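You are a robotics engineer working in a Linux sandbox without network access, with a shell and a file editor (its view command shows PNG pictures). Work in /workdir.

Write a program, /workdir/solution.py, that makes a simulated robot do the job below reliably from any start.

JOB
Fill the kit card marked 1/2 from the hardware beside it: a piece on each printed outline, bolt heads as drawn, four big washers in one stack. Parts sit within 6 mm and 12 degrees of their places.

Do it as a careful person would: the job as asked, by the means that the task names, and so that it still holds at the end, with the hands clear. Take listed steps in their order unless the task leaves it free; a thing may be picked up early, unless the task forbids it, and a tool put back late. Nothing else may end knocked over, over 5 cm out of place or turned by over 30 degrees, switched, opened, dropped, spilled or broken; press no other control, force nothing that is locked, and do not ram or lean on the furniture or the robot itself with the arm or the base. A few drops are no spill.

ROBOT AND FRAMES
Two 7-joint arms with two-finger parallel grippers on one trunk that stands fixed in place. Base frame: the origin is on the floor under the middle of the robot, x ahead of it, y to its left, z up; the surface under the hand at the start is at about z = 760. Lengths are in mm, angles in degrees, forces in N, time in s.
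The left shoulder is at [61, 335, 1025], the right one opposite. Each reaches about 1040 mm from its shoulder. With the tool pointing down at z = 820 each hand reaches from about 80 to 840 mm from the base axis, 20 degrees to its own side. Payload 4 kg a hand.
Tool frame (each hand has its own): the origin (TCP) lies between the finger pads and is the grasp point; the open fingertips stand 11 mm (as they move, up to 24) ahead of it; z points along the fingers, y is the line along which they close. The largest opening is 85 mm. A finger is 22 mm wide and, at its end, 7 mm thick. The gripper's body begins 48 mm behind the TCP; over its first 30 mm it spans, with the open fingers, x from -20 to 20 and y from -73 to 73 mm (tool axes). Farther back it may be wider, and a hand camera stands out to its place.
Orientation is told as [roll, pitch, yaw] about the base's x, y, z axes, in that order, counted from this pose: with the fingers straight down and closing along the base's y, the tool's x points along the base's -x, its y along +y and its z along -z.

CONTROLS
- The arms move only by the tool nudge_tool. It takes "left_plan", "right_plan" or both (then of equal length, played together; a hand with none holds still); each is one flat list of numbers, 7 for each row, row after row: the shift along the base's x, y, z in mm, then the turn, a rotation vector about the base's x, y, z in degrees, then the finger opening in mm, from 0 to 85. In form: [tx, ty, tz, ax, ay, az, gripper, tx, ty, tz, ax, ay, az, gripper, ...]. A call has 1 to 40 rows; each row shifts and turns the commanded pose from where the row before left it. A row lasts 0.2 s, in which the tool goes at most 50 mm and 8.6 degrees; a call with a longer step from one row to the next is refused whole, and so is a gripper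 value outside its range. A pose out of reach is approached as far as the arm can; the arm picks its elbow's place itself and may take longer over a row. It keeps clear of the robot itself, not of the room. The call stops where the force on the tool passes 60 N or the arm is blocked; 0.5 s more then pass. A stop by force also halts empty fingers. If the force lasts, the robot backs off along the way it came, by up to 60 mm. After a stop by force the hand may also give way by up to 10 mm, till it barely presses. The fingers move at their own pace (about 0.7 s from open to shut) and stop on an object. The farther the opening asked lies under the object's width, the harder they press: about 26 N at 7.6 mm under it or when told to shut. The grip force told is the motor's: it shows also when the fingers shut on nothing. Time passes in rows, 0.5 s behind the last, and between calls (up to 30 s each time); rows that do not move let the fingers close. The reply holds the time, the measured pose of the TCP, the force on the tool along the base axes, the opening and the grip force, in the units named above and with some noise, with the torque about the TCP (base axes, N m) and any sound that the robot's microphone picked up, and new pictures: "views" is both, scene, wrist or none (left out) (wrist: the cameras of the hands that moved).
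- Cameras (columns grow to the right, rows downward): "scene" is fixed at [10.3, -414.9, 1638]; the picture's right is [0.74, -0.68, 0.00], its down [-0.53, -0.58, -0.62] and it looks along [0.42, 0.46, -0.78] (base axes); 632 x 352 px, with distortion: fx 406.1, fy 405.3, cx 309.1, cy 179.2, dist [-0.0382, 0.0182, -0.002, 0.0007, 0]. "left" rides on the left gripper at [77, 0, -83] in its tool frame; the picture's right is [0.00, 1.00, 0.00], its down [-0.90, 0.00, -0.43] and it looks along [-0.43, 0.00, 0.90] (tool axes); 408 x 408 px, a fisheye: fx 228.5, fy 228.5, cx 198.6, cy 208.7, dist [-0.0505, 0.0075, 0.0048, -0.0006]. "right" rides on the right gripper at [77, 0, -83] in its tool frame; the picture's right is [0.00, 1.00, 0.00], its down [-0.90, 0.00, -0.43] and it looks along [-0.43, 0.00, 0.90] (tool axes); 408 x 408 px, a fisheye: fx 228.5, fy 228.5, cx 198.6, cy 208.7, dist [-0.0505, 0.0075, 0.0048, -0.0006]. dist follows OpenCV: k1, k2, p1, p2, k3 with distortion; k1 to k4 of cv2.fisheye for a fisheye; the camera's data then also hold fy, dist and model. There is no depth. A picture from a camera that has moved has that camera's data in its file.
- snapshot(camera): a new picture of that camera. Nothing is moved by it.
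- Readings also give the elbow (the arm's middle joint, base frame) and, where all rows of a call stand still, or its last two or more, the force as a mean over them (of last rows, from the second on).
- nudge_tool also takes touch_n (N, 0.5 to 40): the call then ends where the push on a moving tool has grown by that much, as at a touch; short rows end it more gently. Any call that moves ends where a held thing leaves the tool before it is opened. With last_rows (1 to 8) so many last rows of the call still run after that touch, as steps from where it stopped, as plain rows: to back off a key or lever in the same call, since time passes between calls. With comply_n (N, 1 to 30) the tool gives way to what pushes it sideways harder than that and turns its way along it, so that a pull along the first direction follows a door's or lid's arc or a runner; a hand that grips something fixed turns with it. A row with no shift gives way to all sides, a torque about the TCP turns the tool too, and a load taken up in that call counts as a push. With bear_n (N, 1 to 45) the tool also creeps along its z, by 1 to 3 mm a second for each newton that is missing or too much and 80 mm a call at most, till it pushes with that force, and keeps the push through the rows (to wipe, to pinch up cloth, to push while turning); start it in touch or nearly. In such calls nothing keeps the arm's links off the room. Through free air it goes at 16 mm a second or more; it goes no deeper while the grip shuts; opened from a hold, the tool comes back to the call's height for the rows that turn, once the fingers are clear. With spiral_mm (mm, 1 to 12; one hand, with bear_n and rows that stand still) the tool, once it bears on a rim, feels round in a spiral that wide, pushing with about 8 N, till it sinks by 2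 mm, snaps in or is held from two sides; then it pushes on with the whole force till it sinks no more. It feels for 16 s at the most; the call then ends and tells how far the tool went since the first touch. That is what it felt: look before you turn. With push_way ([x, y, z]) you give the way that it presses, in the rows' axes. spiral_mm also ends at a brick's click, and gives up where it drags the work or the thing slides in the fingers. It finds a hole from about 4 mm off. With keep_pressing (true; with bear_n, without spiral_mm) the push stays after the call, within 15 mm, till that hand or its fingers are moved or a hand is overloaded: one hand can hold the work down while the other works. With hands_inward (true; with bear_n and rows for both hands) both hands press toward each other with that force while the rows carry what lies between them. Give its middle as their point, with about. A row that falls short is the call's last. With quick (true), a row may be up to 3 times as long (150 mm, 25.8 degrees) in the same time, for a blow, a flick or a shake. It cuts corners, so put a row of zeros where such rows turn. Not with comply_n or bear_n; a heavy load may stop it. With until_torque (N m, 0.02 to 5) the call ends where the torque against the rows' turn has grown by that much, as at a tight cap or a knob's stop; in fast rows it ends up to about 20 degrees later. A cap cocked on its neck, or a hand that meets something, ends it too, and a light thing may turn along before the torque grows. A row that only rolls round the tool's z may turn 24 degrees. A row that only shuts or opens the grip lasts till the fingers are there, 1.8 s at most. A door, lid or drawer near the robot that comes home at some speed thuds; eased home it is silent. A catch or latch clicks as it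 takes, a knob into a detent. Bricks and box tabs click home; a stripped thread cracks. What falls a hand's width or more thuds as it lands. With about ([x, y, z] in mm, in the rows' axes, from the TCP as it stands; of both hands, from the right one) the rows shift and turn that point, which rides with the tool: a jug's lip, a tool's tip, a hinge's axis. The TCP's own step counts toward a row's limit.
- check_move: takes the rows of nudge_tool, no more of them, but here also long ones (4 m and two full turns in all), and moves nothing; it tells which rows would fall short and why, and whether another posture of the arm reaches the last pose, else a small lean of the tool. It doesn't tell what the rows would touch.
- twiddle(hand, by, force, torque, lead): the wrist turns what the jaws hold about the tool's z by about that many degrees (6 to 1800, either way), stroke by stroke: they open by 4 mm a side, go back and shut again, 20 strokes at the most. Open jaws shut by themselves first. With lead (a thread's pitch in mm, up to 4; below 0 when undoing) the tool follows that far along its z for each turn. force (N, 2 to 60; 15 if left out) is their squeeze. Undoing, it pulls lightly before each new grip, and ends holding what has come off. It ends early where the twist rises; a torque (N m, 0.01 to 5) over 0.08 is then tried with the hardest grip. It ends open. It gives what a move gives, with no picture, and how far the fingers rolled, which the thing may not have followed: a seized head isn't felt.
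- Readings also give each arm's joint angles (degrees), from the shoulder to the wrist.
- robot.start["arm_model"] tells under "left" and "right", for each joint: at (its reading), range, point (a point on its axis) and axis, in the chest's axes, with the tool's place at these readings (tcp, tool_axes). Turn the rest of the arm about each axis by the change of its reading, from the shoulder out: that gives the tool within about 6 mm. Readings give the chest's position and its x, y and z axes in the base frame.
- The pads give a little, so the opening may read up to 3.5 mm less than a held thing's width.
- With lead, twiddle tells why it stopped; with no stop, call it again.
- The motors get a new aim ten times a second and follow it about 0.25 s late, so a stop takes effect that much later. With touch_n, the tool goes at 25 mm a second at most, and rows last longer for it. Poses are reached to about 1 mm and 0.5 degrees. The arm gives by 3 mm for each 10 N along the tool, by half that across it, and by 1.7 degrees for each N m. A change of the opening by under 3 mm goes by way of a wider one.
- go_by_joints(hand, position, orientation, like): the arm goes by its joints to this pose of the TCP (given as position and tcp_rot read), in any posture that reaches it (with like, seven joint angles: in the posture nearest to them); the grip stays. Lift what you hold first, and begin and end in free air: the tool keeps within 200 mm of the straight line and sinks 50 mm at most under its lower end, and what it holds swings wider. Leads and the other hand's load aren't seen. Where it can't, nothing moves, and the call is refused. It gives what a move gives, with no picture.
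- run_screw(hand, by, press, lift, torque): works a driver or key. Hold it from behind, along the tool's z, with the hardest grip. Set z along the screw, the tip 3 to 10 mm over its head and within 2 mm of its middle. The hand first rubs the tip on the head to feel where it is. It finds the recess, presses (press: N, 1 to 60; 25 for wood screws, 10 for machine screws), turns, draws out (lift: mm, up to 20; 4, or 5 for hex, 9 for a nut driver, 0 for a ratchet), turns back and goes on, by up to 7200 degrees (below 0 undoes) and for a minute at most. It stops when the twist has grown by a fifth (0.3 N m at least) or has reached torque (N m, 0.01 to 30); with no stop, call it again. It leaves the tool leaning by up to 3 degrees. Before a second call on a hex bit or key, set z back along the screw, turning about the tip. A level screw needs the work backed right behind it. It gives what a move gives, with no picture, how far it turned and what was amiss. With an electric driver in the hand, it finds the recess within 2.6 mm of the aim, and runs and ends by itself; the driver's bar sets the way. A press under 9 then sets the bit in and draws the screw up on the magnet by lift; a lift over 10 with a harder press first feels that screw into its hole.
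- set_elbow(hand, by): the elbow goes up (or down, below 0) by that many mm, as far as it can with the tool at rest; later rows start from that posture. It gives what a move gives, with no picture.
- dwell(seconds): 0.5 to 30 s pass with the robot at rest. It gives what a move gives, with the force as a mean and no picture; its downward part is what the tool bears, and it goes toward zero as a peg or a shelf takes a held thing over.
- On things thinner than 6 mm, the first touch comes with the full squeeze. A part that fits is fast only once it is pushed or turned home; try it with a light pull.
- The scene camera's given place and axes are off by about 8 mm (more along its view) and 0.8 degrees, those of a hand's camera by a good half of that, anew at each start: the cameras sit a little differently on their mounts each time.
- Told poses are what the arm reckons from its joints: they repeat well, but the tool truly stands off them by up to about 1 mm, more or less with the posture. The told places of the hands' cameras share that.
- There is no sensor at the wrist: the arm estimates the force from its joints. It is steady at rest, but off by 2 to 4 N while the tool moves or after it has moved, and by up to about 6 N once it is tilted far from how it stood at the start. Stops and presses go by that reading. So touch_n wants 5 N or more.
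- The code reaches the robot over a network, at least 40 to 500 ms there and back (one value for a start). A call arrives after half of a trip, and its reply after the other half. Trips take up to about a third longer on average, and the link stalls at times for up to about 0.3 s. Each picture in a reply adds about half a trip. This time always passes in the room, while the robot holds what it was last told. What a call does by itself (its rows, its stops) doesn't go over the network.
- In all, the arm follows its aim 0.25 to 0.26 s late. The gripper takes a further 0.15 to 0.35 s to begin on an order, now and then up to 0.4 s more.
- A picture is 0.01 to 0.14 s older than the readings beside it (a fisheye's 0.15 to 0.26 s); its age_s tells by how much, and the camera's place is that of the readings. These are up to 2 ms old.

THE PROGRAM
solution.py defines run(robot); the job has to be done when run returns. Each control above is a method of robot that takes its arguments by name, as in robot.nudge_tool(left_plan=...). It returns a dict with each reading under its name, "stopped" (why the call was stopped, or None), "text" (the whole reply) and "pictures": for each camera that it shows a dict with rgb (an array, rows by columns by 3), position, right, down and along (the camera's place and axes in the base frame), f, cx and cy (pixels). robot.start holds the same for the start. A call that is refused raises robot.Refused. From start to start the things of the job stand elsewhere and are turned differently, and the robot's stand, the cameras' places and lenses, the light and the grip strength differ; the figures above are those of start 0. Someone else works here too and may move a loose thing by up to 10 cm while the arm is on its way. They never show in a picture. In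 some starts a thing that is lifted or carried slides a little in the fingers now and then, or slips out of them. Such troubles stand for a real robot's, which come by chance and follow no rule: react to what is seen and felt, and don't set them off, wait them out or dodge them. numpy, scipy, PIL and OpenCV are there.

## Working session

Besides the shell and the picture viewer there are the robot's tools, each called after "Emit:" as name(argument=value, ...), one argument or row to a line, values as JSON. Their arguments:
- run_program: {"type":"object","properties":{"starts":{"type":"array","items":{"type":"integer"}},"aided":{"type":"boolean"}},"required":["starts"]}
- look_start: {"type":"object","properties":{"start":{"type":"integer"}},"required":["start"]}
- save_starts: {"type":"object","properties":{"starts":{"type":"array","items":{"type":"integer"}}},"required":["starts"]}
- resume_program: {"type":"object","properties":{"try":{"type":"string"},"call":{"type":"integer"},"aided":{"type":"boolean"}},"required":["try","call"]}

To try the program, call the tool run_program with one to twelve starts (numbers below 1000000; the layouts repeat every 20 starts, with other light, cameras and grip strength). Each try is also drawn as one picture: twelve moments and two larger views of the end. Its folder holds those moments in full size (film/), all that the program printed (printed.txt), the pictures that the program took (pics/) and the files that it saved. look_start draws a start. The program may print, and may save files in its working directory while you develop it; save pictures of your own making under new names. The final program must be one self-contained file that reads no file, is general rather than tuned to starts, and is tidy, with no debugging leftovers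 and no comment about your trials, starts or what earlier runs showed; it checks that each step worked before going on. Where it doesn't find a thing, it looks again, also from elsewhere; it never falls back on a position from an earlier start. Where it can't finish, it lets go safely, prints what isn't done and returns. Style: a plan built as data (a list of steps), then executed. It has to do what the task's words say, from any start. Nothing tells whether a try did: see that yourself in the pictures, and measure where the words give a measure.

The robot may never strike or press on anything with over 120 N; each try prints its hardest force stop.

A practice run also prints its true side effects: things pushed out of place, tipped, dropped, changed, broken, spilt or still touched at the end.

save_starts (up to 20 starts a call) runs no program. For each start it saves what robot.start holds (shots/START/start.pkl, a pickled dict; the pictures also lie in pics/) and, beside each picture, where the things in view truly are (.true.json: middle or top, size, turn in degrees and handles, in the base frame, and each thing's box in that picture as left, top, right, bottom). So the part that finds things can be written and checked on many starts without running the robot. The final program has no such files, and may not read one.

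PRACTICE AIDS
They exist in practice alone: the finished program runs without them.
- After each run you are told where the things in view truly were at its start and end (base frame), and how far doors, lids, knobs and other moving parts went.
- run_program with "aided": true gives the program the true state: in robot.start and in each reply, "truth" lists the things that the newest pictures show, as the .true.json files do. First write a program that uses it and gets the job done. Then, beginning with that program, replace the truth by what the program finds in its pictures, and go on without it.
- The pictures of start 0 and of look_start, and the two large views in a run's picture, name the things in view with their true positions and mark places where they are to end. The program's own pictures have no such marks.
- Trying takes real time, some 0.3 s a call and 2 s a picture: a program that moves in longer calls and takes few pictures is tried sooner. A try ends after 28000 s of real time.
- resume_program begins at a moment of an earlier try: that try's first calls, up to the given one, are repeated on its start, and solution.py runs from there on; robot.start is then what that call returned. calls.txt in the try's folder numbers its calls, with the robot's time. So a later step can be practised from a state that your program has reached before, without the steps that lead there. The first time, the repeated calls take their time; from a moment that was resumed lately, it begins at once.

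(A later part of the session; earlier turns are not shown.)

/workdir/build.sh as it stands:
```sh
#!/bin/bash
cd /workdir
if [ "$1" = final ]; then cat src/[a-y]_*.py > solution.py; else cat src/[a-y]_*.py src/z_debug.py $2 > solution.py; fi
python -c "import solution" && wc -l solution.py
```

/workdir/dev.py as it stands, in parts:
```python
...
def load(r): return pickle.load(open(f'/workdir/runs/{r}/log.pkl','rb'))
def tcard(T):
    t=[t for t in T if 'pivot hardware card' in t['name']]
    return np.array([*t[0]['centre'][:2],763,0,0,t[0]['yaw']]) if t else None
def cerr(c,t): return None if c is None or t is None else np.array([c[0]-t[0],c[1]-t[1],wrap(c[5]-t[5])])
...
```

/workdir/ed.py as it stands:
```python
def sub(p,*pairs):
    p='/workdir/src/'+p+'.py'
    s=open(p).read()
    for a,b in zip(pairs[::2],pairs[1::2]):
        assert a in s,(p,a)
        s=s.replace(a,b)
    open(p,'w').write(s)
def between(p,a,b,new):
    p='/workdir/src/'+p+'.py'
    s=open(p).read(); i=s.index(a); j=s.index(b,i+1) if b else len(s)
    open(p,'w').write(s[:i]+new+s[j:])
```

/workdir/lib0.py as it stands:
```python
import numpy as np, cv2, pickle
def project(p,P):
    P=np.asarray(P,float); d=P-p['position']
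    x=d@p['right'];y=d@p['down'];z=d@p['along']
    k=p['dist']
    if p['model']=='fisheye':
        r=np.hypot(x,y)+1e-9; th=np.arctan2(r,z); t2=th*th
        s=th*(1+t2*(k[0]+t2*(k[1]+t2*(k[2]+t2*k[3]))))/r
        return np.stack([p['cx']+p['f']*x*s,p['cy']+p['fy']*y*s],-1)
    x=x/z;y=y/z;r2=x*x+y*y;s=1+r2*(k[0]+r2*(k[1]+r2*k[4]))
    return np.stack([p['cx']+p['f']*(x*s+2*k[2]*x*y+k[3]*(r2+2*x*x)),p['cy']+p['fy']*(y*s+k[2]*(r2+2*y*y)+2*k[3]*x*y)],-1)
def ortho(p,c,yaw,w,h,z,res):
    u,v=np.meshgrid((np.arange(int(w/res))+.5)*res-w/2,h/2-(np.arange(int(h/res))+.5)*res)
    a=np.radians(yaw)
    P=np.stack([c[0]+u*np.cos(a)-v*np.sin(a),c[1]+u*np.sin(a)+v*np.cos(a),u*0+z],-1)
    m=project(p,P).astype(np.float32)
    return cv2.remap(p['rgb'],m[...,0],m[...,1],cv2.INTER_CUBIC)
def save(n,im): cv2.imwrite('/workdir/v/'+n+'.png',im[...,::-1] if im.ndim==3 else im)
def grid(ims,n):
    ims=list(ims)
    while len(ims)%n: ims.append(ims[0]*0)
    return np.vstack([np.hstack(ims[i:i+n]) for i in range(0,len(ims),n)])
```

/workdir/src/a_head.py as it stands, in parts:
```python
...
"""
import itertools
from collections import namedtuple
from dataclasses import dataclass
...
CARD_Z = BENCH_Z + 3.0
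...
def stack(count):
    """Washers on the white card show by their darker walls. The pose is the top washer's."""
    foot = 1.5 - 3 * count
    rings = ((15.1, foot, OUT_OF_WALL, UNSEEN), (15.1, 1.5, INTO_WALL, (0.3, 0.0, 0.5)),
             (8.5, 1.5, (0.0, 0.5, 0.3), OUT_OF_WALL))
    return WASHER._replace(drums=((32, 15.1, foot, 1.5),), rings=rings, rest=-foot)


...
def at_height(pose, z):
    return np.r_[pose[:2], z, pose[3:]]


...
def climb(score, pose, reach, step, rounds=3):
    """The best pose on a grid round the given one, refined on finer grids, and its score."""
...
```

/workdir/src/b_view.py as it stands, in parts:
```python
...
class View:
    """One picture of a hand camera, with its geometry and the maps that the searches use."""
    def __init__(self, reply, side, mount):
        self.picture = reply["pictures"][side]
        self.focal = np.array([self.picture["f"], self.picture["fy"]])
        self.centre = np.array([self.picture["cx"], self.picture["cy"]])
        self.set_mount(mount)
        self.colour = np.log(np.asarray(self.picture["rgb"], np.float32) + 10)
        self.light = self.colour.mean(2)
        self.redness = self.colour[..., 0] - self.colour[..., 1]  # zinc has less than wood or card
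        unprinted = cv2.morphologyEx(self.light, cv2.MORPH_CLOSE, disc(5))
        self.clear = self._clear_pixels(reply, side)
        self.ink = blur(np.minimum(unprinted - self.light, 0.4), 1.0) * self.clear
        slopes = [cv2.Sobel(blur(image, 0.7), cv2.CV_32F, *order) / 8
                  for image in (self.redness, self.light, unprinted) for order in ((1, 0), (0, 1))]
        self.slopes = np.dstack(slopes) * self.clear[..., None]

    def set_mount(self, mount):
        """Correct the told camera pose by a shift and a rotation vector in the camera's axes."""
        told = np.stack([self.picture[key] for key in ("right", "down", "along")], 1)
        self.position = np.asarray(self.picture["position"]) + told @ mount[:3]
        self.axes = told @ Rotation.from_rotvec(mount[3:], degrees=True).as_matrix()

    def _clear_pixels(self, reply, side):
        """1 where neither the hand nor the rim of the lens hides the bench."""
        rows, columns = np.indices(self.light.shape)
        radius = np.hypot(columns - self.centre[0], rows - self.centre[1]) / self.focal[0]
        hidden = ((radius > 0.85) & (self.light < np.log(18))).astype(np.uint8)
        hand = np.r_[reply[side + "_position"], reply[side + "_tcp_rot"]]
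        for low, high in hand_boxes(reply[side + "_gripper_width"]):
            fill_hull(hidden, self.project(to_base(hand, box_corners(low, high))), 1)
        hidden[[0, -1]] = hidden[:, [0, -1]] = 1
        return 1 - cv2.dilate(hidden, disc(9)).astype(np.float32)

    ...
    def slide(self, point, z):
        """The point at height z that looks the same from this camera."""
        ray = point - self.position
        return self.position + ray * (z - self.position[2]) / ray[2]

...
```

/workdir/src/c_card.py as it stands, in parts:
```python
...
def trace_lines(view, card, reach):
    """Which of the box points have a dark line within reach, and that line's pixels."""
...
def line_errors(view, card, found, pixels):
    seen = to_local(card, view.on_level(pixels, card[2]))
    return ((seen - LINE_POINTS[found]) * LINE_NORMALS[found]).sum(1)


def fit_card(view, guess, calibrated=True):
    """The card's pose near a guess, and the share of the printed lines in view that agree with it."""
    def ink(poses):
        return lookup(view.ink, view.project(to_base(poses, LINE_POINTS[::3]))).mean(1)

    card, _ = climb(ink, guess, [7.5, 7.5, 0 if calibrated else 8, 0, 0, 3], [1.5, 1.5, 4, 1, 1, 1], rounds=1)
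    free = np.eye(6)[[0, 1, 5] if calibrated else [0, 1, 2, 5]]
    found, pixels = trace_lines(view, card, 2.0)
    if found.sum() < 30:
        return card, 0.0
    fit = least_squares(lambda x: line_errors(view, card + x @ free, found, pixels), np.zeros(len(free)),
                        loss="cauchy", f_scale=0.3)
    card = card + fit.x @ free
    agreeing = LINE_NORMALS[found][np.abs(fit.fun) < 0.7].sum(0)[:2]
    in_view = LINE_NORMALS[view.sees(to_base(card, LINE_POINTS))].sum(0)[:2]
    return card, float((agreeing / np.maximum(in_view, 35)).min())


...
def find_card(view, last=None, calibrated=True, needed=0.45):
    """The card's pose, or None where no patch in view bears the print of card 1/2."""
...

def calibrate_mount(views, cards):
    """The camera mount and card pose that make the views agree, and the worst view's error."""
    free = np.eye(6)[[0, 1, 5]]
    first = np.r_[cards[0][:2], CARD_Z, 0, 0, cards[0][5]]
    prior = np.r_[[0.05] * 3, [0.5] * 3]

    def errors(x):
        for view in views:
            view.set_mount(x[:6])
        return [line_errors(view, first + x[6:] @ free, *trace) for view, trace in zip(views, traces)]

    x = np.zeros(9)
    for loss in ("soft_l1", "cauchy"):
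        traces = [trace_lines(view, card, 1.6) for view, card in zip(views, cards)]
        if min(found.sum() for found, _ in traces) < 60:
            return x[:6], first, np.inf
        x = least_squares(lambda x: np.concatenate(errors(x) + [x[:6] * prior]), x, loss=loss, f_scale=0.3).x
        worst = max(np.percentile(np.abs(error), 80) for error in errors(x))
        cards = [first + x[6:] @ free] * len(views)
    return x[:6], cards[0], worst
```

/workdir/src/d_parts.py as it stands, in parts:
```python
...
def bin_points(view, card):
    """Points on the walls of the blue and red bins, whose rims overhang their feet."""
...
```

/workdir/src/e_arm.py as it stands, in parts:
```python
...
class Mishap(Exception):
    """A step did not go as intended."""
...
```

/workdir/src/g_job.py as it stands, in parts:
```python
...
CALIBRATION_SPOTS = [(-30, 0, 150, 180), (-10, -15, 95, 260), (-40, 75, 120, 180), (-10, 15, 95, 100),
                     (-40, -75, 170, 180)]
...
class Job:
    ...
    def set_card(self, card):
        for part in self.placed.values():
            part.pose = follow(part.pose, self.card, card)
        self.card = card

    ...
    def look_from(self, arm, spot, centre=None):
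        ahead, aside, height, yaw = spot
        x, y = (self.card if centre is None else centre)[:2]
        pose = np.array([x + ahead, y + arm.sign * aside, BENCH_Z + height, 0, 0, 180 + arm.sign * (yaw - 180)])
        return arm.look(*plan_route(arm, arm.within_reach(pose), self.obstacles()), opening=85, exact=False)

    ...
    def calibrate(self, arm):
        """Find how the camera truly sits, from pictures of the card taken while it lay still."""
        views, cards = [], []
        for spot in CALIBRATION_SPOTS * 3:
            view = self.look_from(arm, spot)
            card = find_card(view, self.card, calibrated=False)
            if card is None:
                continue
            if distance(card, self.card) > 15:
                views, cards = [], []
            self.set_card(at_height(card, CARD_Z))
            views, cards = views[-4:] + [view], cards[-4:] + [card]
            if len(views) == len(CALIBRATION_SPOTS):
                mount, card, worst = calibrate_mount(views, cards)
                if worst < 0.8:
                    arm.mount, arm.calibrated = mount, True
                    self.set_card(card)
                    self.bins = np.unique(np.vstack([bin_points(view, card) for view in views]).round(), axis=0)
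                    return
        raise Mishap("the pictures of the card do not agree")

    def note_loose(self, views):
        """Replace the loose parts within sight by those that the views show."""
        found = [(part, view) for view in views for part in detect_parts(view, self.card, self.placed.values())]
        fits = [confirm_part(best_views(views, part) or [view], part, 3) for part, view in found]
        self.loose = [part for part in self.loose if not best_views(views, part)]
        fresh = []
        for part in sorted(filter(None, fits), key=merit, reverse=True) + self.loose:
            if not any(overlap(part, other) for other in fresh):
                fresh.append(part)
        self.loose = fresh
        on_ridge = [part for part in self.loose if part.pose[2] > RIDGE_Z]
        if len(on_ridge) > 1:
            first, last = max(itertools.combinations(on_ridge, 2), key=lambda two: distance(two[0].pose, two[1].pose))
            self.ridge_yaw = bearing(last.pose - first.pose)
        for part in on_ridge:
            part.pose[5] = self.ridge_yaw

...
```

```bash
cd /workdir && python - <<'E'
from ed import *
sub('c_card','''    card, _ = climb(ink, guess, [7.5, 7.5, 0 if calibrated else 8, 0, 0, 3], [1.5, 1.5, 4, 1, 1, 1], rounds=1)
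''','''    heights = [CARD_Z] if calibrated else CARD_Z + np.arange(-24, 25, 4)
    starts = [np.r_[view.slide(guess[:3], height), guess[3:]] for height in heights]
    fits = [climb(ink, start, [7.5, 7.5, 0, 0, 0, 3], [1.5, 1.5, 1, 1, 1, 1], rounds=1) for start in starts]
    card = max(fits, key=lambda fit: fit[1])[0]
''','''agree with it."""''','''agree with it.
    To a camera that is not yet calibrated the card may seem to lie at another height."""''')
between('g_job','        views, cards = [], []\n        for spot in CALIB','    def note_loose','''        sightings = deque(maxlen=len(CALIBRATION_SPOTS))
        for spot in CALIBRATION_SPOTS * 3:
            view = self.look_from(arm, spot)
            card = find_card(view, self.card, calibrated=False)
            if card is None:
                continue
            self.set_card(at_height(card, CARD_Z))
            sightings.append((view, card))
            if len(sightings) < sightings.maxlen:
                continue
            mount, card, worst = calibrate_mount(sightings)
            if worst < 0.8:
                arm.mount, arm.calibrated = mount, True
                self.set_card(card)
                self.bins = np.vstack([bin_points(view.remounted(mount), card) for view, _ in sightings])
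                return
        raise Mishap("the pictures of the card do not agree")

''')
between('c_card','def calibrate_mount(',None,'''def calibrate_mount(sightings):
    """The camera mount and card pose that make (view, card) pairs agree, and the worst view's error."""
    free = np.eye(6)[[0, 1, 5]]
    first = at_height(sightings[0][1], CARD_Z)
    prior = np.r_[[0.05] * 3, [0.5] * 3]

    def corrected(x):
        return [(view.remounted(x[:6]), first + x[6:] @ free) for view, _ in sightings]

    def errors(x):
        return [line_errors(*sighting, *trace) for sighting, trace in zip(corrected(x), traces)]

    x, estimates = np.zeros(9), sightings
    for loss in ("soft_l1", "cauchy"):
        traces = [trace_lines(view, card, 1.6) for view, card in estimates]
        if min(found.sum() for found, _ in traces) < 60:
            return x[:6], first, np.inf
        x = least_squares(lambda x: np.concatenate(errors(x) + [x[:6] * prior]), x, loss=loss, f_scale=0.3).x
        estimates = corrected(x)
    return x[:6], estimates[0][1], max(np.percentile(np.abs(error), 80) for error in errors(x))


''')
between('b_view','    def set_mount(','    def _clear_pixels','''    def _pose(self, mount):
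        """The told camera pose, corrected by a shift and a rotation vector in the camera's axes."""
        told = np.stack([self.picture[key] for key in ("right", "down", "along")], 1)
        turn = Rotation.from_rotvec(mount[3:], degrees=True).as_matrix()
        return np.asarray(self.picture["position"]) + told @ mount[:3], told @ turn

    def remounted(self, mount):
        view = copy.copy(self)
        view.position, view.axes = self._pose(mount)
        return view

''')
sub('b_view','self.set_mount(mount)','self.position, self.axes = self._pose(mount)')
sub('a_head','import itertools\nfrom collections import namedtuple','import copy\nimport itertools\nfrom collections import deque, namedtuple')
E
cat > t_cal.py <<'E'
from dev import *
import sys
rng=np.random.default_rng(1)
for d in sorted(glob.glob('runs/'+sys.argv[1]+'*')):
    L=load(d[5:])
    for h in('left','right'):
        R=[r for t,r,x in L if t.startswith('calibrate') and h in r['pictures']][-5:]
        true=[x['mount'] for t,r,x in L if t.startswith('survey') and h in r['pictures']][0]; c=tcard(R[-1]['truth'])
        want=rng.normal(0,1,6)*[5,5,11,.5,.5,.5]; S=[]; sh=[]; last=c; t0=time.time()
        for r in R:
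            v=View(r,h,true-want); p=dict(v.picture,position=v.position,right=v.axes[:,0],down=v.axes[:,1],along=v.axes[:,2])
            v=View({**r,'pictures':{h:p}},h,np.zeros(6)); k=find_card(v,last,False)
            if k is None: sh.append(None); continue
            sh.append(round(fit_card(v,k,False)[1],2)); last=at_height(k,763); S.append((v,k))
        m,k,w=calibrate_mount(S); print(d[9:],h[0],want[:3],'err',m-want,cerr(k,c),round(w,2),sh)
E
python t_cal.py 011; ./build.sh
```

```text
start1 l [1.7 4.1 3.6] err [ 0.1  0.  -0.   0.  -0.   0. ] [-0.4 -0.7  0.3] 0.38 [0.95, 0.73, 0.9, 0.82, 0.95]
start1 r [-2.7  2.9  4. ] err [-0. -0.  0.  0. -0.  0.] [-0.9 -1.2  0. ] 0.39 [0.91, 0.82, 0.93, 0.8, 0.76]
start10 l [-3.7 -0.8 -5.3] err [-0.   0.1 -0.   0.   0.   0. ] [-0.1  0.8  0.4] 0.4 [0.79, 0.85, 0.98, 0.95, 0.72]
start10 r [-3.9 -1.3  0.1] err [ 0.  -0.1  0.  -0.   0.  -0. ] [-1.   0.3  0.3] 0.4 [0.81, 0.83, 0.66, 0.81, 0.86]
start6 l [-13.6  -9.4  -1.9] err [-0.   0.   0.1  0.  -0.   0. ] [ 0.6  0.4 -0.4] 0.39 [0.95, 0.8, 0.97, 0.74, 0.92]
start6 r [10.6 -5.6 -4.2] err [-0.   0.1 -0.1 -0.  -0.  -0. ] [-0.4 -0.  -0.4] 0.42 [0.71, 0.78, 0.73, 0.78, 0.89]
start7 l [-2.6 -8.2  1.8] err [ 0. -0. -0.  0. -0.  0.] [-0.4 -1.2  0.2] 0.41 [0.99, 0.75, 0.89, 0.93, 0.78]
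start7 r [-0.4 -4.7 -1.1] err [-0.  0.  0.  0.  0. -0.] [ 0.1 -0.2  0.2] 0.26 [0.93, 0.91, 0.82, 0.89, 0.95]
start8 l [3.  4.5 3.5] err [ 0.1 -0.  -0.1 -0.   0.   0. ] [ 1.4  0.2 -0.2] 0.4 [0.63, 0.84, 0.88, 0.93, 0.82]
start8 r [ 4.4 -5.4 10.1] err [ 0.5 -0.   0.  -0.1 -0.1 -0.1] [ 1.   0.4 -0.1] 0.4 [0.87, 0.71, 0.82, 0.91, 0.76]
start9 l [  0.3   1.4 -10.8] err [ 0.  -0.2 -0.   0.   0.   0. ] [-0.4 -1.1 -0.4] 0.41 [0.9, 0.86, 0.98, 0.92, 0.88]
start9 r [  1.2   3.8 -18.1] err [-0.1  0.1  0.   0.  -0.   0. ] [ 0.7  1.1 -0.1] 0.41 [0.91, 0.72, 0.83, 0.81, 0.91]
1271 solution.py
```

Emit:
run_program(
  starts=[11,12,13,14,15,16,17,18,19],
  aided=true,
)

```text
start 11: the program ran to its end; ended at 463 s after 185 calls; force stops 0; side effects: none; picture: runs/012_start11/film.png
truly, at the start (base frame, mm): pivot hardware card middle [456.0, 38.0, 761.0], turned -84.0 degrees; thick pivot bolt middle [435.0, 225.0, 770.0], turned 3.0 degrees; thick pivot bolt middle [430.0, 285.0, 770.0], turned -2.0 degrees; handle bolt middle [457.0, 368.0, 768.0], turned 80.0 degrees; stubby bolt middle [362.0, -133.0, 768.0], turned -16.0 degrees; stubby bolt middle [393.0, -183.0, 768.0], turned 14.0 degrees; stubby bolt middle [374.0, -235.0, 768.0], turned -15.0 degrees; stubby bolt middle [452.0, -125.0, 768.0], turned 20.0 degrees; big lock nut middle [497.0, -377.0, 768.0], turned 155.0 degrees; big lock nut middle [443.0, -296.0, 768.0], turned 110.0 degrees; big washer middle [539.0, -154.0, 781.0], turned -83.0 degrees; big washer middle [545.0, -203.0, 781.0], turned -83.0 degrees; big washer middle [551.0, -253.0, 781.0], turned -83.0 degrees; big washer middle [557.0, -302.0, 781.0], turned -83.0 degrees; washer strip middle [548.0, -228.0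, 770.0], turned -83.0 degrees; small washer middle [615.0, 54.0, 765.0], turned 145.0 degrees
truly, at the end (base frame, mm): pivot hardware card middle [456.0, 38.0, 761.0], turned -84.0 degrees; thick pivot bolt middle [518.0, 67.0, 773.0], turned -84.0 degrees; thick pivot bolt middle [483.0, 64.0, 773.0], turned -85.0 degrees; handle bolt middle [444.0, 86.0, 770.0], turned -84.0 degrees; stubby bolt middle [398.0, 95.0, 770.0], turned 6.0 degrees; stubby bolt middle [400.0, 66.0, 770.0], turned 6.0 degrees; stubby bolt middle [403.0, 36.0, 770.0], turned 5.0 degrees; stubby bolt middle [394.0, 126.0, 770.0], turned 5.0 degrees; big lock nut middle [403.0, -55.0, 771.0], turned 156.0 degrees; big lock nut middle [399.0, -12.0, 771.0], turned 95.0 degrees; big washer middle [464.0, -49.0, 764.0], turned -84.0 degrees; big washer middle [464.0, -49.0, 767.0], turned -84.0 degrees; big washer middle [463.0, -50.0, 770.0], turned -107.0 degrees; big washer middle [464.0, -49.0, 773.0], turned -84.0 degrees; washer strip middle [548.0, -228.0, 770.0], turned -83.0 degrees; battery fan vanes middle [738.0, 342.0, 1025.0], turned to 0.0 degrees (shut 0.0, open 180.0)
truly, parts that move: battery fan vanes turns from 0 (shut) to 180 (open) degrees: 0 at the start, 0 to 0 on the way, 0 at the end; battery fan speed dial turns from 0 (shut) to 120 (open) degrees: 0 at the start, 0 to 0 on the way, 0 at the end
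The card is filled.
calls 186 pics 62

start 12: the program ran to its end; ended at 462 s after 185 calls; force stops 0; side effects: none; picture: runs/012_start12/film.png
truly, at the start (base frame, mm): pivot hardware card middle [354.0, 84.0, 761.0], turned -94.0 degrees; thick pivot bolt middle [335.0, 275.0, 770.0], turned 3.0 degrees; thick pivot bolt middle [330.0, 335.0, 770.0], turned -2.0 degrees; handle bolt middle [346.0, 438.0, 768.0], turned 24.0 degrees; stubby bolt middle [242.0, -74.0, 768.0], turned -8.0 degrees; stubby bolt middle [279.0, -122.0, 768.0], turned 23.0 degrees; stubby bolt middle [319.0, -185.0, 768.0], turned -25.0 degrees; stubby bolt middle [347.0, -80.0, 768.0], turned 46.0 degrees; big lock nut middle [403.0, -270.0, 768.0], turned 18.0 degrees; big lock nut middle [389.0, -142.0, 768.0], turned 15.0 degrees; big washer middle [459.0, -110.0, 781.0], turned -87.0 degrees; big washer middle [462.0, -160.0, 781.0], turned -87.0 degrees; big washer middle [464.0, -210.0, 781.0], turned -87.0 degrees; big washer middle [467.0, -260.0, 781.0], turned -87.0 degrees; battery fan vanes middle [638.0, 392.0, 1025.0], turned to 0.0 degrees (shut 0.0, open 180.0); washer strip middle [463.0, -185.0, 770.0], turned -87.0 degrees
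truly, at the end (base frame, mm): pivot hardware card middle [354.0, 84.0, 761.0], turned -94.0 degrees; thick pivot bolt middle [419.0, 103.0, 773.0], turned -94.0 degrees; thick pivot bolt middle [384.0, 106.0, 773.0], turned -94.0 degrees; handle bolt middle [349.0, 135.0, 770.0], turned -94.0 degrees; stubby bolt middle [300.0, 91.0, 770.0], turned -2.0 degrees; stubby bolt middle [303.0, 154.0, 770.0], turned -7.0 degrees; stubby bolt middle [303.0, 122.0, 770.0], turned -4.0 degrees; stubby bolt middle [308.0, 180.0, 770.0], turned -4.0 degrees; big lock nut middle [286.0, 3.0, 771.0], turned 26.0 degrees; big lock nut middle [289.0, 45.0, 771.0], turned 26.0 degrees; big washer middle [347.0, -4.0, 767.0], turned -65.0 degrees; big washer middle [346.0, -4.0, 770.0], turned -65.0 degrees; big washer middle [346.0, -4.0, 773.0], turned -69.0 degrees; battery fan vanes middle [638.0, 392.0, 1025.0], turned to 0.0 degrees (shut 0.0, open 180.0); washer strip middle [463.0, -185.0, 770.0], turned -87.0 degrees; battery fan middle [612.0, 424.0, 959.0], turned 40.0 degrees
truly, parts that move: battery fan vanes turns from 0 (shut) to 180 (open) degrees: 0 at the start, 0 to 0 on the way, 0 at the end
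The card is filled.
calls 186 pics 62

start 13: the program ran to its end; ended at 474 s after 185 calls; force stops 0; side effects: none; picture: runs/012_start13/film.png
truly, at the start (base frame, mm): pivot hardware card middle [397.0, 53.0, 761.0], turned -83.0 degrees; thick pivot bolt middle [385.0, 225.0, 770.0], turned 3.0 degrees; thick pivot bolt middle [380.0, 285.0, 770.0], turned -2.0 degrees; handle bolt middle [339.0, 374.0, 768.0], turned 109.0 degrees; stubby bolt middle [320.0, -126.0, 768.0], turned -8.0 degrees; stubby bolt middle [365.0, -196.0, 768.0], turned 11.0 degrees; stubby bolt middle [323.0, -279.0, 768.0], turned -3.0 degrees; stubby bolt middle [396.0, -138.0, 768.0], turned 32.0 degrees; big lock nut middle [411.0, -343.0, 768.0], turned 117.0 degrees; big lock nut middle [332.0, -354.0, 768.0], turned 50.0 degrees; big washer middle [473.0, -127.0, 781.0], turned -88.0 degrees; big washer middle [475.0, -177.0, 781.0], turned -88.0 degrees; big washer middle [476.0, -227.0, 781.0], turned -88.0 degrees; big washer middle [477.0, -277.0, 781.0], turned -88.0 degrees; reject bin middle [640.0, 175.0, 805.0], turned 90.0 degrees; battery fan vanes middle [688.0, 342.0, 1025.0], turned to 0.0 degrees (shut 0.0, open 180.0)
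truly, at the end (base frame, mm): pivot hardware card middle [397.0, 53.0, 761.0], turned -83.0 degrees; thick pivot bolt middle [457.0, 87.0, 773.0], turned -82.0 degrees; thick pivot bolt middle [422.0, 81.0, 773.0], turned -82.0 degrees; handle bolt middle [384.0, 105.0, 770.0], turned -82.0 degrees; stubby bolt middle [336.0, 111.0, 770.0], turned 4.0 degrees; stubby bolt middle [339.0, 82.0, 770.0], turned 6.0 degrees; stubby bolt middle [343.0, 50.0, 770.0], turned 7.0 degrees; stubby bolt middle [332.0, 139.0, 770.0], turned 7.0 degrees; big lock nut middle [341.0, 2.0, 771.0], turned 97.0 degrees; big lock nut middle [346.0, -39.0, 771.0], turned 37.0 degrees; big washer middle [407.0, -34.0, 764.0], turned -82.0 degrees; big washer middle [407.0, -34.0, 767.0], turned -82.0 degrees; big washer middle [407.0, -34.0, 770.0], turned -82.0 degrees; big washer middle [407.0, -34.0, 773.0], turned -82.0 degrees; washer strip middle [475.0, -202.0, 770.0], turned -88.0 degrees; battery fan vanes middle [688.0, 342.0, 1025.0], turned to 0.0 degrees (shut 0.0, open 180.0)
truly, parts that move: battery fan vanes turns from 0 (shut) to 180 (open) degrees: 0 at the start, 0 to 0 on the way, 0 at the end
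The card is filled.
calls 186 pics 62

start 14: the program ran to its end; ended at 488 s after 185 calls; force stops 0; side effects: none; picture: runs/012_start14/film.png
truly, at the start (base frame, mm): pivot hardware card middle [443.0, -45.0, 761.0], turned -98.0 degrees; thick pivot bolt middle [435.0, 125.0, 770.0], turned 3.0 degrees; thick pivot bolt middle [502.0, 249.0, 770.0], turned 96.0 degrees; handle bolt middle [392.0, 280.0, 768.0], turned -162.0 degrees; stubby bolt middle [370.0, -228.0, 768.0], turned -3.0 degrees; stubby bolt middle [367.0, -293.0, 768.0], turned 9.0 degrees; stubby bolt middle [449.0, -298.0, 768.0], turned -21.0 degrees; stubby bolt middle [458.0, -225.0, 768.0], turned 29.0 degrees; big lock nut middle [406.0, -443.0, 768.0], turned -111.0 degrees; big lock nut middle [411.0, -387.0, 768.0], turned -68.0 degrees; big washer middle [564.0, -233.0, 781.0], turned -99.0 degrees; big washer middle [556.0, -283.0, 781.0], turned -99.0 degrees; big washer middle [548.0, -332.0, 781.0], turned -99.0 degrees; big washer middle [540.0, -381.0, 781.0], turned -99.0 degrees; washer strip middle [552.0, -307.0, 770.0], turned -99.0 degrees; thin long bolt middle [701.0, -540.0, 780.0], turned -42.0 degrees
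truly, at the end (base frame, mm): pivot hardware card middle [443.0, -45.0, 761.0], turned -98.0 degrees; thick pivot bolt middle [509.0, -32.0, 773.0], turned -98.0 degrees; thick pivot bolt middle [474.0, -28.0, 773.0], turned -98.0 degrees; handle bolt middle [442.0, 5.0, 770.0], turned -98.0 degrees; stubby bolt middle [399.0, 23.0, 770.0], turned -8.0 degrees; stubby bolt middle [391.0, -34.0, 770.0], turned -8.0 degrees; stubby bolt middle [394.0, -6.0, 770.0], turned -8.0 degrees; stubby bolt middle [402.0, 54.0, 770.0], turned -8.0 degrees; big lock nut middle [370.0, -122.0, 771.0], turned -98.0 degrees; big lock nut middle [375.0, -80.0, 771.0], turned -37.0 degrees; big washer middle [429.0, -131.0, 764.0], turned -98.0 degrees; big washer middle [429.0, -132.0, 767.0], turned -110.0 degrees; big washer middle [429.0, -132.0, 773.0], turned -113.0 degrees; washer strip middle [552.0, -307.0, 770.0], turned -99.0 degrees; battery fan vanes middle [739.0, 242.0, 1025.0], turned to 0.0 degrees (shut 0.0, open 180.0); battery fan middle [712.0, 274.0, 959.0], turned 40.0 degrees
truly, parts that move: battery fan vanes turns from 0 (shut) to 180 (open) degrees: 0 at the start, 0 to 0 on the way, 0 at the end; battery fan speed dial turns from 0 (shut) to 120 (open) degrees: 0 at the start, 0 to 0 on the way, 0 at the end
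The card is filled.
calls 186 pics 62

start 15: the program ran to its end; ended at 537 s after 185 calls; force stops 0; side effects: none; picture: runs/012_start15/film.png
truly, at the start (base frame, mm): pivot hardware card middle [445.0, -90.0, 761.0], turned -86.0 degrees; thick pivot bolt middle [444.0, 70.0, 770.0], turned 21.0 degrees; thick pivot bolt middle [430.0, 135.0, 770.0], turned -2.0 degrees; handle bolt middle [454.0, 242.0, 768.0], turned 144.0 degrees; stubby bolt middle [381.0, -286.0, 768.0], turned 4.0 degrees; stubby bolt middle [414.0, -346.0, 768.0], turned -6.0 degrees; stubby bolt middle [383.0, -395.0, 768.0], turned -2.0 degrees; stubby bolt middle [454.0, -268.0, 768.0], turned 22.0 degrees; big lock nut middle [459.0, -435.0, 768.0], turned -129.0 degrees; big lock nut middle [325.0, -359.0, 768.0], turned 115.0 degrees; big washer middle [542.0, -275.0, 781.0], turned -85.0 degrees; big washer middle [546.0, -325.0, 781.0], turned -85.0 degrees; big washer middle [550.0, -375.0, 781.0], turned -85.0 degrees; big washer middle [554.0, -425.0, 781.0], turned -85.0 degrees; battery fan vanes middle [739.0, 192.0, 1025.0], turned to 0.0 degrees (shut 0.0, open 180.0); reject bin middle [690.0, 25.0, 805.0], turned 90.0 degrees
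truly, at the end (base frame, mm): pivot hardware card middle [445.0, -90.0, 761.0], turned -86.0 degrees; thick pivot bolt middle [507.0, -60.0, 773.0], turned -86.0 degrees; thick pivot bolt middle [471.0, -63.0, 773.0], turned -86.0 degrees; handle bolt middle [435.0, -39.0, 770.0], turned -86.0 degrees; stubby bolt middle [388.0, -31.0, 770.0], turned 4.0 degrees; stubby bolt middle [390.0, -60.0, 770.0], turned 4.0 degrees; stubby bolt middle [391.0, -89.0, 770.0], turned 4.0 degrees; stubby bolt middle [385.0, -1.0, 770.0], turned 4.0 degrees; big lock nut middle [390.0, -179.0, 771.0], turned -146.0 degrees; big lock nut middle [386.0, -137.0, 771.0], turned 94.0 degrees; big washer middle [450.0, -177.0, 764.0], turned -85.0 degrees; big washer middle [450.0, -177.0, 767.0], turned -85.0 degrees; big washer middle [450.0, -176.0, 770.0], turned -75.0 degrees; big washer middle [450.0, -177.0, 773.0], turned -85.0 degrees; washer strip middle [548.0, -350.0, 770.0], turned -85.0 degrees; battery fan vanes middle [739.0, 192.0, 1025.0], turned to 0.0 degrees (shut 0.0, open 180.0)
truly, parts that move: battery fan vanes turns from 0 (shut) to 180 (open) degrees: 0 at the start, 0 to 0 on the way, 0 at the end; battery fan speed dial turns from 0 (shut) to 120 (open) degrees: 0 at the start, 0 to 0 on the way, 0 at the end
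The card is filled.
calls 186 pics 62

start 16: the program ran to its end; ended at 513 s after 195 calls; force stops 0; side effects: none; picture: runs/012_start16/film.png
truly, at the start (base frame, mm): pivot hardware card middle [452.0, -63.0, 761.0], turned -90.0 degrees; thick pivot bolt middle [406.0, 120.0, 770.0], turned -5.0 degrees; thick pivot bolt middle [430.0, 185.0, 770.0], turned -2.0 degrees; handle bolt middle [473.0, 345.0, 768.0], turned -31.0 degrees; stubby bolt middle [342.0, -222.0, 768.0], turned -11.0 degrees; stubby bolt middle [349.0, -276.0, 768.0], turned 17.0 degrees; stubby bolt middle [458.0, -298.0, 768.0], turned -30.0 degrees; stubby bolt middle [415.0, -222.0, 768.0], turned 17.0 degrees; big lock nut middle [415.0, -445.0, 768.0], turned 59.0 degrees; big lock nut middle [385.0, -381.0, 768.0], turned -164.0 degrees; big washer middle [542.0, -273.0, 781.0], turned -94.0 degrees; big washer middle [538.0, -323.0, 781.0], turned -94.0 degrees; big washer middle [534.0, -373.0, 781.0], turned -94.0 degrees; big washer middle [530.0, -423.0, 781.0], turned -94.0 degrees; thin long bolt middle [701.0, -540.0, 780.0], turned -42.0 degrees; washer strip middle [536.0, -348.0, 770.0], turned -94.0 degrees
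truly, at the end (base frame, mm): pivot hardware card middle [452.0, -63.0, 761.0], turned -90.0 degrees; thick pivot bolt middle [518.0, -39.0, 773.0], turned -91.0 degrees; thick pivot bolt middle [481.0, -39.0, 773.0], turned -91.0 degrees; handle bolt middle [444.0, -12.0, 770.0], turned -91.0 degrees; stubby bolt middle [399.0, 2.0, 770.0], turned -3.0 degrees; stubby bolt middle [399.0, -58.0, 770.0], turned -1.0 degrees; stubby bolt middle [399.0, -29.0, 770.0], turned 0.0 degrees; stubby bolt middle [399.0, 29.0, 770.0], turned 0.0 degrees; big lock nut middle [390.0, -147.0, 771.0], turned 90.0 degrees; big lock nut middle [390.0, -106.0, 771.0], turned -150.0 degrees; big washer middle [450.0, -151.0, 764.0], turned -91.0 degrees; big washer middle [450.0, -151.0, 767.0], turned -91.0 degrees; big washer middle [450.0, -151.0, 770.0], turned -91.0 degrees; big washer middle [450.0, -151.0, 773.0], turned -91.0 degrees; washer strip middle [536.0, -348.0, 770.0], turned -94.0 degrees; battery fan vanes middle [739.0, 242.0, 1025.0], turned to 0.0 degrees (shut 0.0, open 180.0)
truly, parts that move: battery fan vanes turns from 0 (shut) to 180 (open) degrees: 0 at the start, 0 to 0 on the way, 0 at the end
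The card is filled.
calls 196 pics 65

start 17: the program ran to its end; ended at 456 s after 185 calls; force stops 0; side effects: none; picture: runs/012_start17/film.png
truly, at the start (base frame, mm): pivot hardware card middle [403.0, -95.0, 761.0], turned -93.0 degrees; thick pivot bolt middle [385.0, 75.0, 770.0], turned 3.0 degrees; thick pivot bolt middle [351.0, 180.0, 770.0], turned 149.0 degrees; handle bolt middle [396.0, 284.0, 768.0], turned -152.0 degrees; stubby bolt middle [326.0, -283.0, 768.0], turned -10.0 degrees; stubby bolt middle [335.0, -328.0, 768.0], turned -8.0 degrees; stubby bolt middle [421.0, -403.0, 768.0], turned -19.0 degrees; stubby bolt middle [419.0, -280.0, 768.0], turned 17.0 degrees; big lock nut middle [441.0, -340.0, 768.0], turned 169.0 degrees; big lock nut middle [343.0, -462.0, 768.0], turned 127.0 degrees; big washer middle [499.0, -278.0, 781.0], turned -91.0 degrees; big washer middle [498.0, -328.0, 781.0], turned -91.0 degrees; big washer middle [497.0, -378.0, 781.0], turned -91.0 degrees; big washer middle [496.0, -428.0, 781.0], turned -91.0 degrees; small washer middle [565.0, -96.0, 765.0], turned 145.0 degrees; reject bin middle [640.0, 25.0, 805.0], turned 90.0 degrees
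truly, at the end (base frame, mm): pivot hardware card middle [403.0, -95.0, 761.0], turned -93.0 degrees; thick pivot bolt middle [470.0, -75.0, 773.0], turned -93.0 degrees; thick pivot bolt middle [432.0, -72.0, 773.0], turned -93.0 degrees; handle bolt middle [397.0, -43.0, 770.0], turned -93.0 degrees; stubby bolt middle [353.0, -28.0, 770.0], turned -3.0 degrees; stubby bolt middle [351.0, -59.0, 770.0], turned -3.0 degrees; stubby bolt middle [351.0, -87.0, 770.0], turned -3.0 degrees; stubby bolt middle [356.0, 1.0, 770.0], turned -3.0 degrees; big lock nut middle [338.0, -134.0, 771.0], turned 146.0 degrees; big lock nut middle [337.0, -177.0, 771.0], turned 147.0 degrees; big washer middle [396.0, -182.0, 764.0], turned -93.0 degrees; big washer middle [396.0, -182.0, 767.0], turned -93.0 degrees; big washer middle [396.0, -183.0, 770.0], turned -93.0 degrees; big washer middle [396.0, -182.0, 773.0], turned -93.0 degrees; washer strip middle [497.0, -353.0, 770.0], turned -91.0 degrees; battery fan vanes middle [689.0, 192.0, 1025.0], turned to 0.0 degrees (shut 0.0, open 180.0)
truly, parts that move: battery fan vanes turns from 0 (shut) to 180 (open) degrees: 0 at the start, 0 to 0 on the way, 0 at the end
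The card is filled.
calls 186 pics 62

start 18: the program ran to its end; ended at 601 s after 229 calls; force stops 0; side effects: none; picture: runs/012_start18/film.png
truly, at the start (base frame, mm): pivot hardware card middle [398.0, -49.0, 761.0], turned -82.0 degrees; thick pivot bolt middle [366.0, 107.0, 770.0], turned 15.0 degrees; thick pivot bolt middle [380.0, 185.0, 770.0], turned -2.0 degrees; handle bolt middle [435.0, 292.0, 768.0], turned 97.0 degrees; stubby bolt middle [309.0, -231.0, 768.0], turned -22.0 degrees; stubby bolt middle [359.0, -281.0, 768.0], turned -6.0 degrees; stubby bolt middle [325.0, -365.0, 768.0], turned 19.0 degrees; stubby bolt middle [388.0, -222.0, 768.0], turned -4.0 degrees; big lock nut middle [362.0, -468.0, 768.0], turned -12.0 degrees; big lock nut middle [304.0, -306.0, 768.0], turned -15.0 degrees; big washer middle [495.0, -225.0, 781.0], turned -90.0 degrees; big washer middle [495.0, -275.0, 781.0], turned -90.0 degrees; big washer middle [495.0, -325.0, 781.0], turned -90.0 degrees; big washer middle [495.0, -375.0, 781.0], turned -90.0 degrees; washer strip middle [495.0, -300.0, 770.0], turned -90.0 degrees; thin long bolt middle [693.0, -521.0, 815.0], turned 109.0 degrees
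truly, at the end (base frame, mm): pivot hardware card middle [398.0, -49.0, 761.0], turned -82.0 degrees; thick pivot bolt middle [458.0, -15.0, 773.0], turned -82.0 degrees; thick pivot bolt middle [423.0, -21.0, 773.0], turned -82.0 degrees; handle bolt middle [384.0, 0.0, 770.0], turned -82.0 degrees; stubby bolt middle [336.0, 7.0, 770.0], turned 8.0 degrees; stubby bolt middle [340.0, -23.0, 770.0], turned 8.0 degrees; stubby bolt middle [345.0, -52.0, 770.0], turned 8.0 degrees; stubby bolt middle [333.0, 37.0, 770.0], turned 8.0 degrees; big lock nut middle [349.0, -143.0, 771.0], turned -22.0 degrees; big lock nut middle [343.0, -101.0, 771.0], turned -23.0 degrees; big washer middle [408.0, -136.0, 764.0], turned -82.0 degrees; big washer middle [408.0, -136.0, 767.0], turned -82.0 degrees; big washer middle [408.0, -136.0, 770.0], turned -82.0 degrees; big washer middle [408.0, -136.0, 773.0], turned -82.0 degrees; washer strip middle [495.0, -300.0, 770.0], turned -90.0 degrees; battery fan vanes middle [689.0, 242.0, 1025.0], turned to 0.0 degrees (shut 0.0, open 180.0)
truly, parts that move: battery fan vanes turns from 0 (shut) to 180 (open) degrees: 0 at the start, 0 to 0 on the way, 0 at the end
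The card is filled.
calls 230 pics 83

start 19: the program ran to its end; ended at 517 s after 185 calls; force stops 0; side effects: none; picture: runs/012_start19/film.png
truly, at the start (base frame, mm): pivot hardware card middle [473.0, -13.0, 761.0], turned -90.0 degrees; thick pivot bolt middle [430.0, 162.0, 770.0], turned -166.0 degrees; thick pivot bolt middle [480.0, 235.0, 770.0], turned -2.0 degrees; handle bolt middle [421.0, 360.0, 768.0], turned -119.0 degrees; stubby bolt middle [407.0, -170.0, 768.0], turned 0.0 degrees; stubby bolt middle [498.0, -278.0, 768.0], turned 35.0 degrees; stubby bolt middle [427.0, -249.0, 768.0], turned 5.0 degrees; stubby bolt middle [496.0, -204.0, 768.0], turned 6.0 degrees; big lock nut middle [434.0, -372.0, 768.0], turned -160.0 degrees; big lock nut middle [420.0, -323.0, 768.0], turned -32.0 degrees; big washer middle [580.0, -211.0, 781.0], turned -92.0 degrees; big washer middle [578.0, -261.0, 781.0], turned -92.0 degrees; big washer middle [575.0, -311.0, 781.0], turned -92.0 degrees; big washer middle [573.0, -361.0, 781.0], turned -92.0 degrees; washer strip middle [577.0, -286.0, 770.0], turned -92.0 degrees; battery fan vanes middle [789.0, 292.0, 1025.0], turned to 0.0 degrees (shut 0.0, open 180.0)
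truly, at the end (base frame, mm): pivot hardware card middle [473.0, -13.0, 761.0], turned -90.0 degrees; thick pivot bolt middle [537.0, 12.0, 773.0], turned -90.0 degrees; thick pivot bolt middle [502.0, 12.0, 773.0], turned -90.0 degrees; handle bolt middle [466.0, 38.0, 770.0], turned -90.0 degrees; stubby bolt middle [419.0, -10.0, 770.0], turned 3.0 degrees; stubby bolt middle [419.0, 22.0, 770.0], turned 1.0 degrees; stubby bolt middle [420.0, 53.0, 770.0], turned -2.0 degrees; stubby bolt middle [420.0, 81.0, 770.0], turned 0.0 degrees; big lock nut middle [412.0, -99.0, 771.0], turned -149.0 degrees; big lock nut middle [412.0, -56.0, 771.0], turned -29.0 degrees; big washer middle [472.0, -100.0, 764.0], turned -90.0 degrees; big washer middle [471.0, -100.0, 770.0], turned -105.0 degrees; big washer middle [472.0, -100.0, 773.0], turned -89.0 degrees; washer strip middle [577.0, -286.0, 770.0], turned -92.0 degrees; battery fan vanes middle [789.0, 292.0, 1025.0], turned to 0.0 degrees (shut 0.0, open 180.0); battery fan middle [762.0, 324.0, 959.0], turned 40.0 degrees
truly, parts that move: battery fan vanes turns from 0 (shut) to 180 (open) degrees: 0 at the start, 0 to 0 on the way, 0 at the end
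The card is filled.
calls 186 pics 62
```

```bash
cd /workdir && ls && wc -l src/*.py && python ev.py 012 2>&1 | tail -80
```

```text
aided1.py
build.sh
cal0.py
cardavg.npy
dev.py
dir.npy
ed.py
ev.py
hist.py
lib0.py
mounts.pkl
pics
runs
shots
show.py
solution.py
src
start0
survey.py
t_bias.py
t_bin.py
t_bin2.py
t_cal.py
t_card.py
t_d2.py
t_det.py
t_dir.py
t_empty.py
t_fit.py
t_w.py
v
  163 src/a_head.py
   96 src/b_view.py
  129 src/c_card.py
  288 src/d_parts.py
  120 src/e_arm.py
   92 src/f_plan.py
  322 src/g_job.py
   61 src/z_debug.py
 1271 total
012_start11 True th 2.4/0 th 1.1/-1 ha 2.3/0 st 1.8/-1 st 2.6/0 st 1.8/0 st 2.7/-1 lo 0.8/-1 lo 2.0/0 wa 0.9 wa 0.9 wa 1.3 wa 0.9 []
    probes [789.7, 792.4, 795.4, 798.4, 798.5]
    l [ -40    2  -41   82  -18   26 -120] [ 50  48  20 125  37  74 113]    r [ -31    3  -44   68  -22   22 -121] [ 55  50  25 131  29  77  94]  untwists 4
012_start12 True th 0.7/0 th 0.6/0 ha 0.7/0 st 1.5/0 st 2.9/-3 st 0.8/0 st 2.8/2 lo 0.5/0 lo 0.6/0 wa 1.7 wa 1.7 wa 1.4 wa 1.4 []
    probes [789.7, 792.7, 795.6, 798.7, 798.7]
    l [ -35   -8  -51  104   -2   14 -123] [ 52  42   0 142  45  70 135]    r [ -17   -2  -42   74  -24   18 -136] [ 75  50  29 136  33  76  86]  untwists 4
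012_start13 True th 2.5/1 th 1.1/1 ha 2.6/1 st 0.3/0 st 1.1/-3 st 0.9/-1 st 2.4/0 lo 0.8/0 lo 0.2/0 wa 1.4 wa 1.4 wa 1.4 wa 1.4 []
    probes [789.5, 792.4, 795.3, 798.3, 798.3]
    l [ -56   -2  -44   93  -12   21 -129] [ 50  45  14 136  40  72 124]    r [ -22    2  -37   74  -14   14 -128] [ 72  48  22 142  30  76 105]  untwists 4
012_start14 True th 2.0/0 th 2.9/0 ha 1.6/0 st 0.8/0 st 2.9/0 st 3.2/0 st 2.5/0 lo 1.2/1 lo 1.5/0 wa 0.2 wa 1.1 wa 1.1 wa 1.1 []
    probes [789.3, 792.1, 795.1, 798.2, 798.2]
    l [ -19    3  -33   69  -22   23 -121] [ 59  55  24 131  30  78  95]    r [ -23    2  -23   87  -23   20 -107] [ 66  45  28 137  18  73 119]  untwists 4
012_start15 False th 1.9/0 BAD(z-0,t60) th 1.6/0 ha 1.7/0 st 0.4/0 st 1.7/0 st 1.7/0 st 1.3/0 lo 0.3/0 lo 0.9/0 wa 0.9 wa 0.9 wa 1.3 wa 0.9 []
    probes [788.9, 791.8, 794.6, 797.6, 797.8]
    l [  -9    5  -39   59  -16   32 -132] [ 58  56  19 121  29  80  83]    r [ -22    3  -21   92  -45   15 -101] [ 69  46  52 143  16  72 127]  untwists 4
012_start16 True th 3.0/-1 th 0.0/-1 ha 0.0/-1 st 1.4/0 st 1.4/-3 st 1.4/0 st 1.4/-1 lo 0.0/0 lo 1.0/0 wa 1.0 wa 1.0 wa 1.0 wa 1.0 []
    probes [789.5, 792.4, 795.2, 798.1, 797.9]
    l [ -23    4  -37   64   -8   29 -121] [ 52  55  10 122  30  79  89]    r [ -36    2  -30   87   -9   18 -108] [ 51  43  11 138  23  71 120]  untwists 4
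012_start17 True th 2.9/0 th 1.3/0 ha 0.9/0 st 2.1/0 st 0.6/0 st 1.8/0 st 1.8/0 lo 1.1/-1 lo 0.5/0 wa 0.5 wa 0.5 wa 1.3 wa 0.5 []
    probes [789.6, 792.4, 795.2, 798.2, 798.5]
    l [   6    5  -28   66  -23   23 -126] [ 67  51  26 133  31  79  85]    r [ -44    0  -26   98  -46   15 -108] [ 67  43  51 142  19  71 133]  untwists 4
012_start18 False th 1.7/0 th 0.4/0 ha 1.1/0 st 2.0/0 BAD(z-1,t60) st 0.4/0 st 1.2/0 st 1.9/0 lo 0.9/-1 lo 1.3/0 wa 0.6 wa 0.6 wa 0.6 wa 0.6 []
    probes [789.3, 792.3, 795.3, 798.1, 798.2]
    l [ -32    2  -40   74  -15   24 -136] [ 64  50  17 133  36  76 144]    r [ -53   -2  -33   93   -5   11 -117] [ 53  40   8 143  31  72 122]  untwists 5
012_start19 True th 1.4/0 th 1.0/0 ha 1.0/0 st 1.4/0 st 2.2/-2 st 0.0/1 st 3.0/3 lo 1.0/1 lo 1.4/1 wa 1.0 wa 1.0 wa 0.0 wa 1.0 []
    probes [789.5, 792.3, 795.4, 798.2, 798.2]
    l [ -40    2  -41   66  -16   31 -119] [ 57  55  18 120  38  75 102]    r [ -29    2  -41   76   -6   27 -115] [ 50  48   7 125  27  75 103]  untwists 4
```

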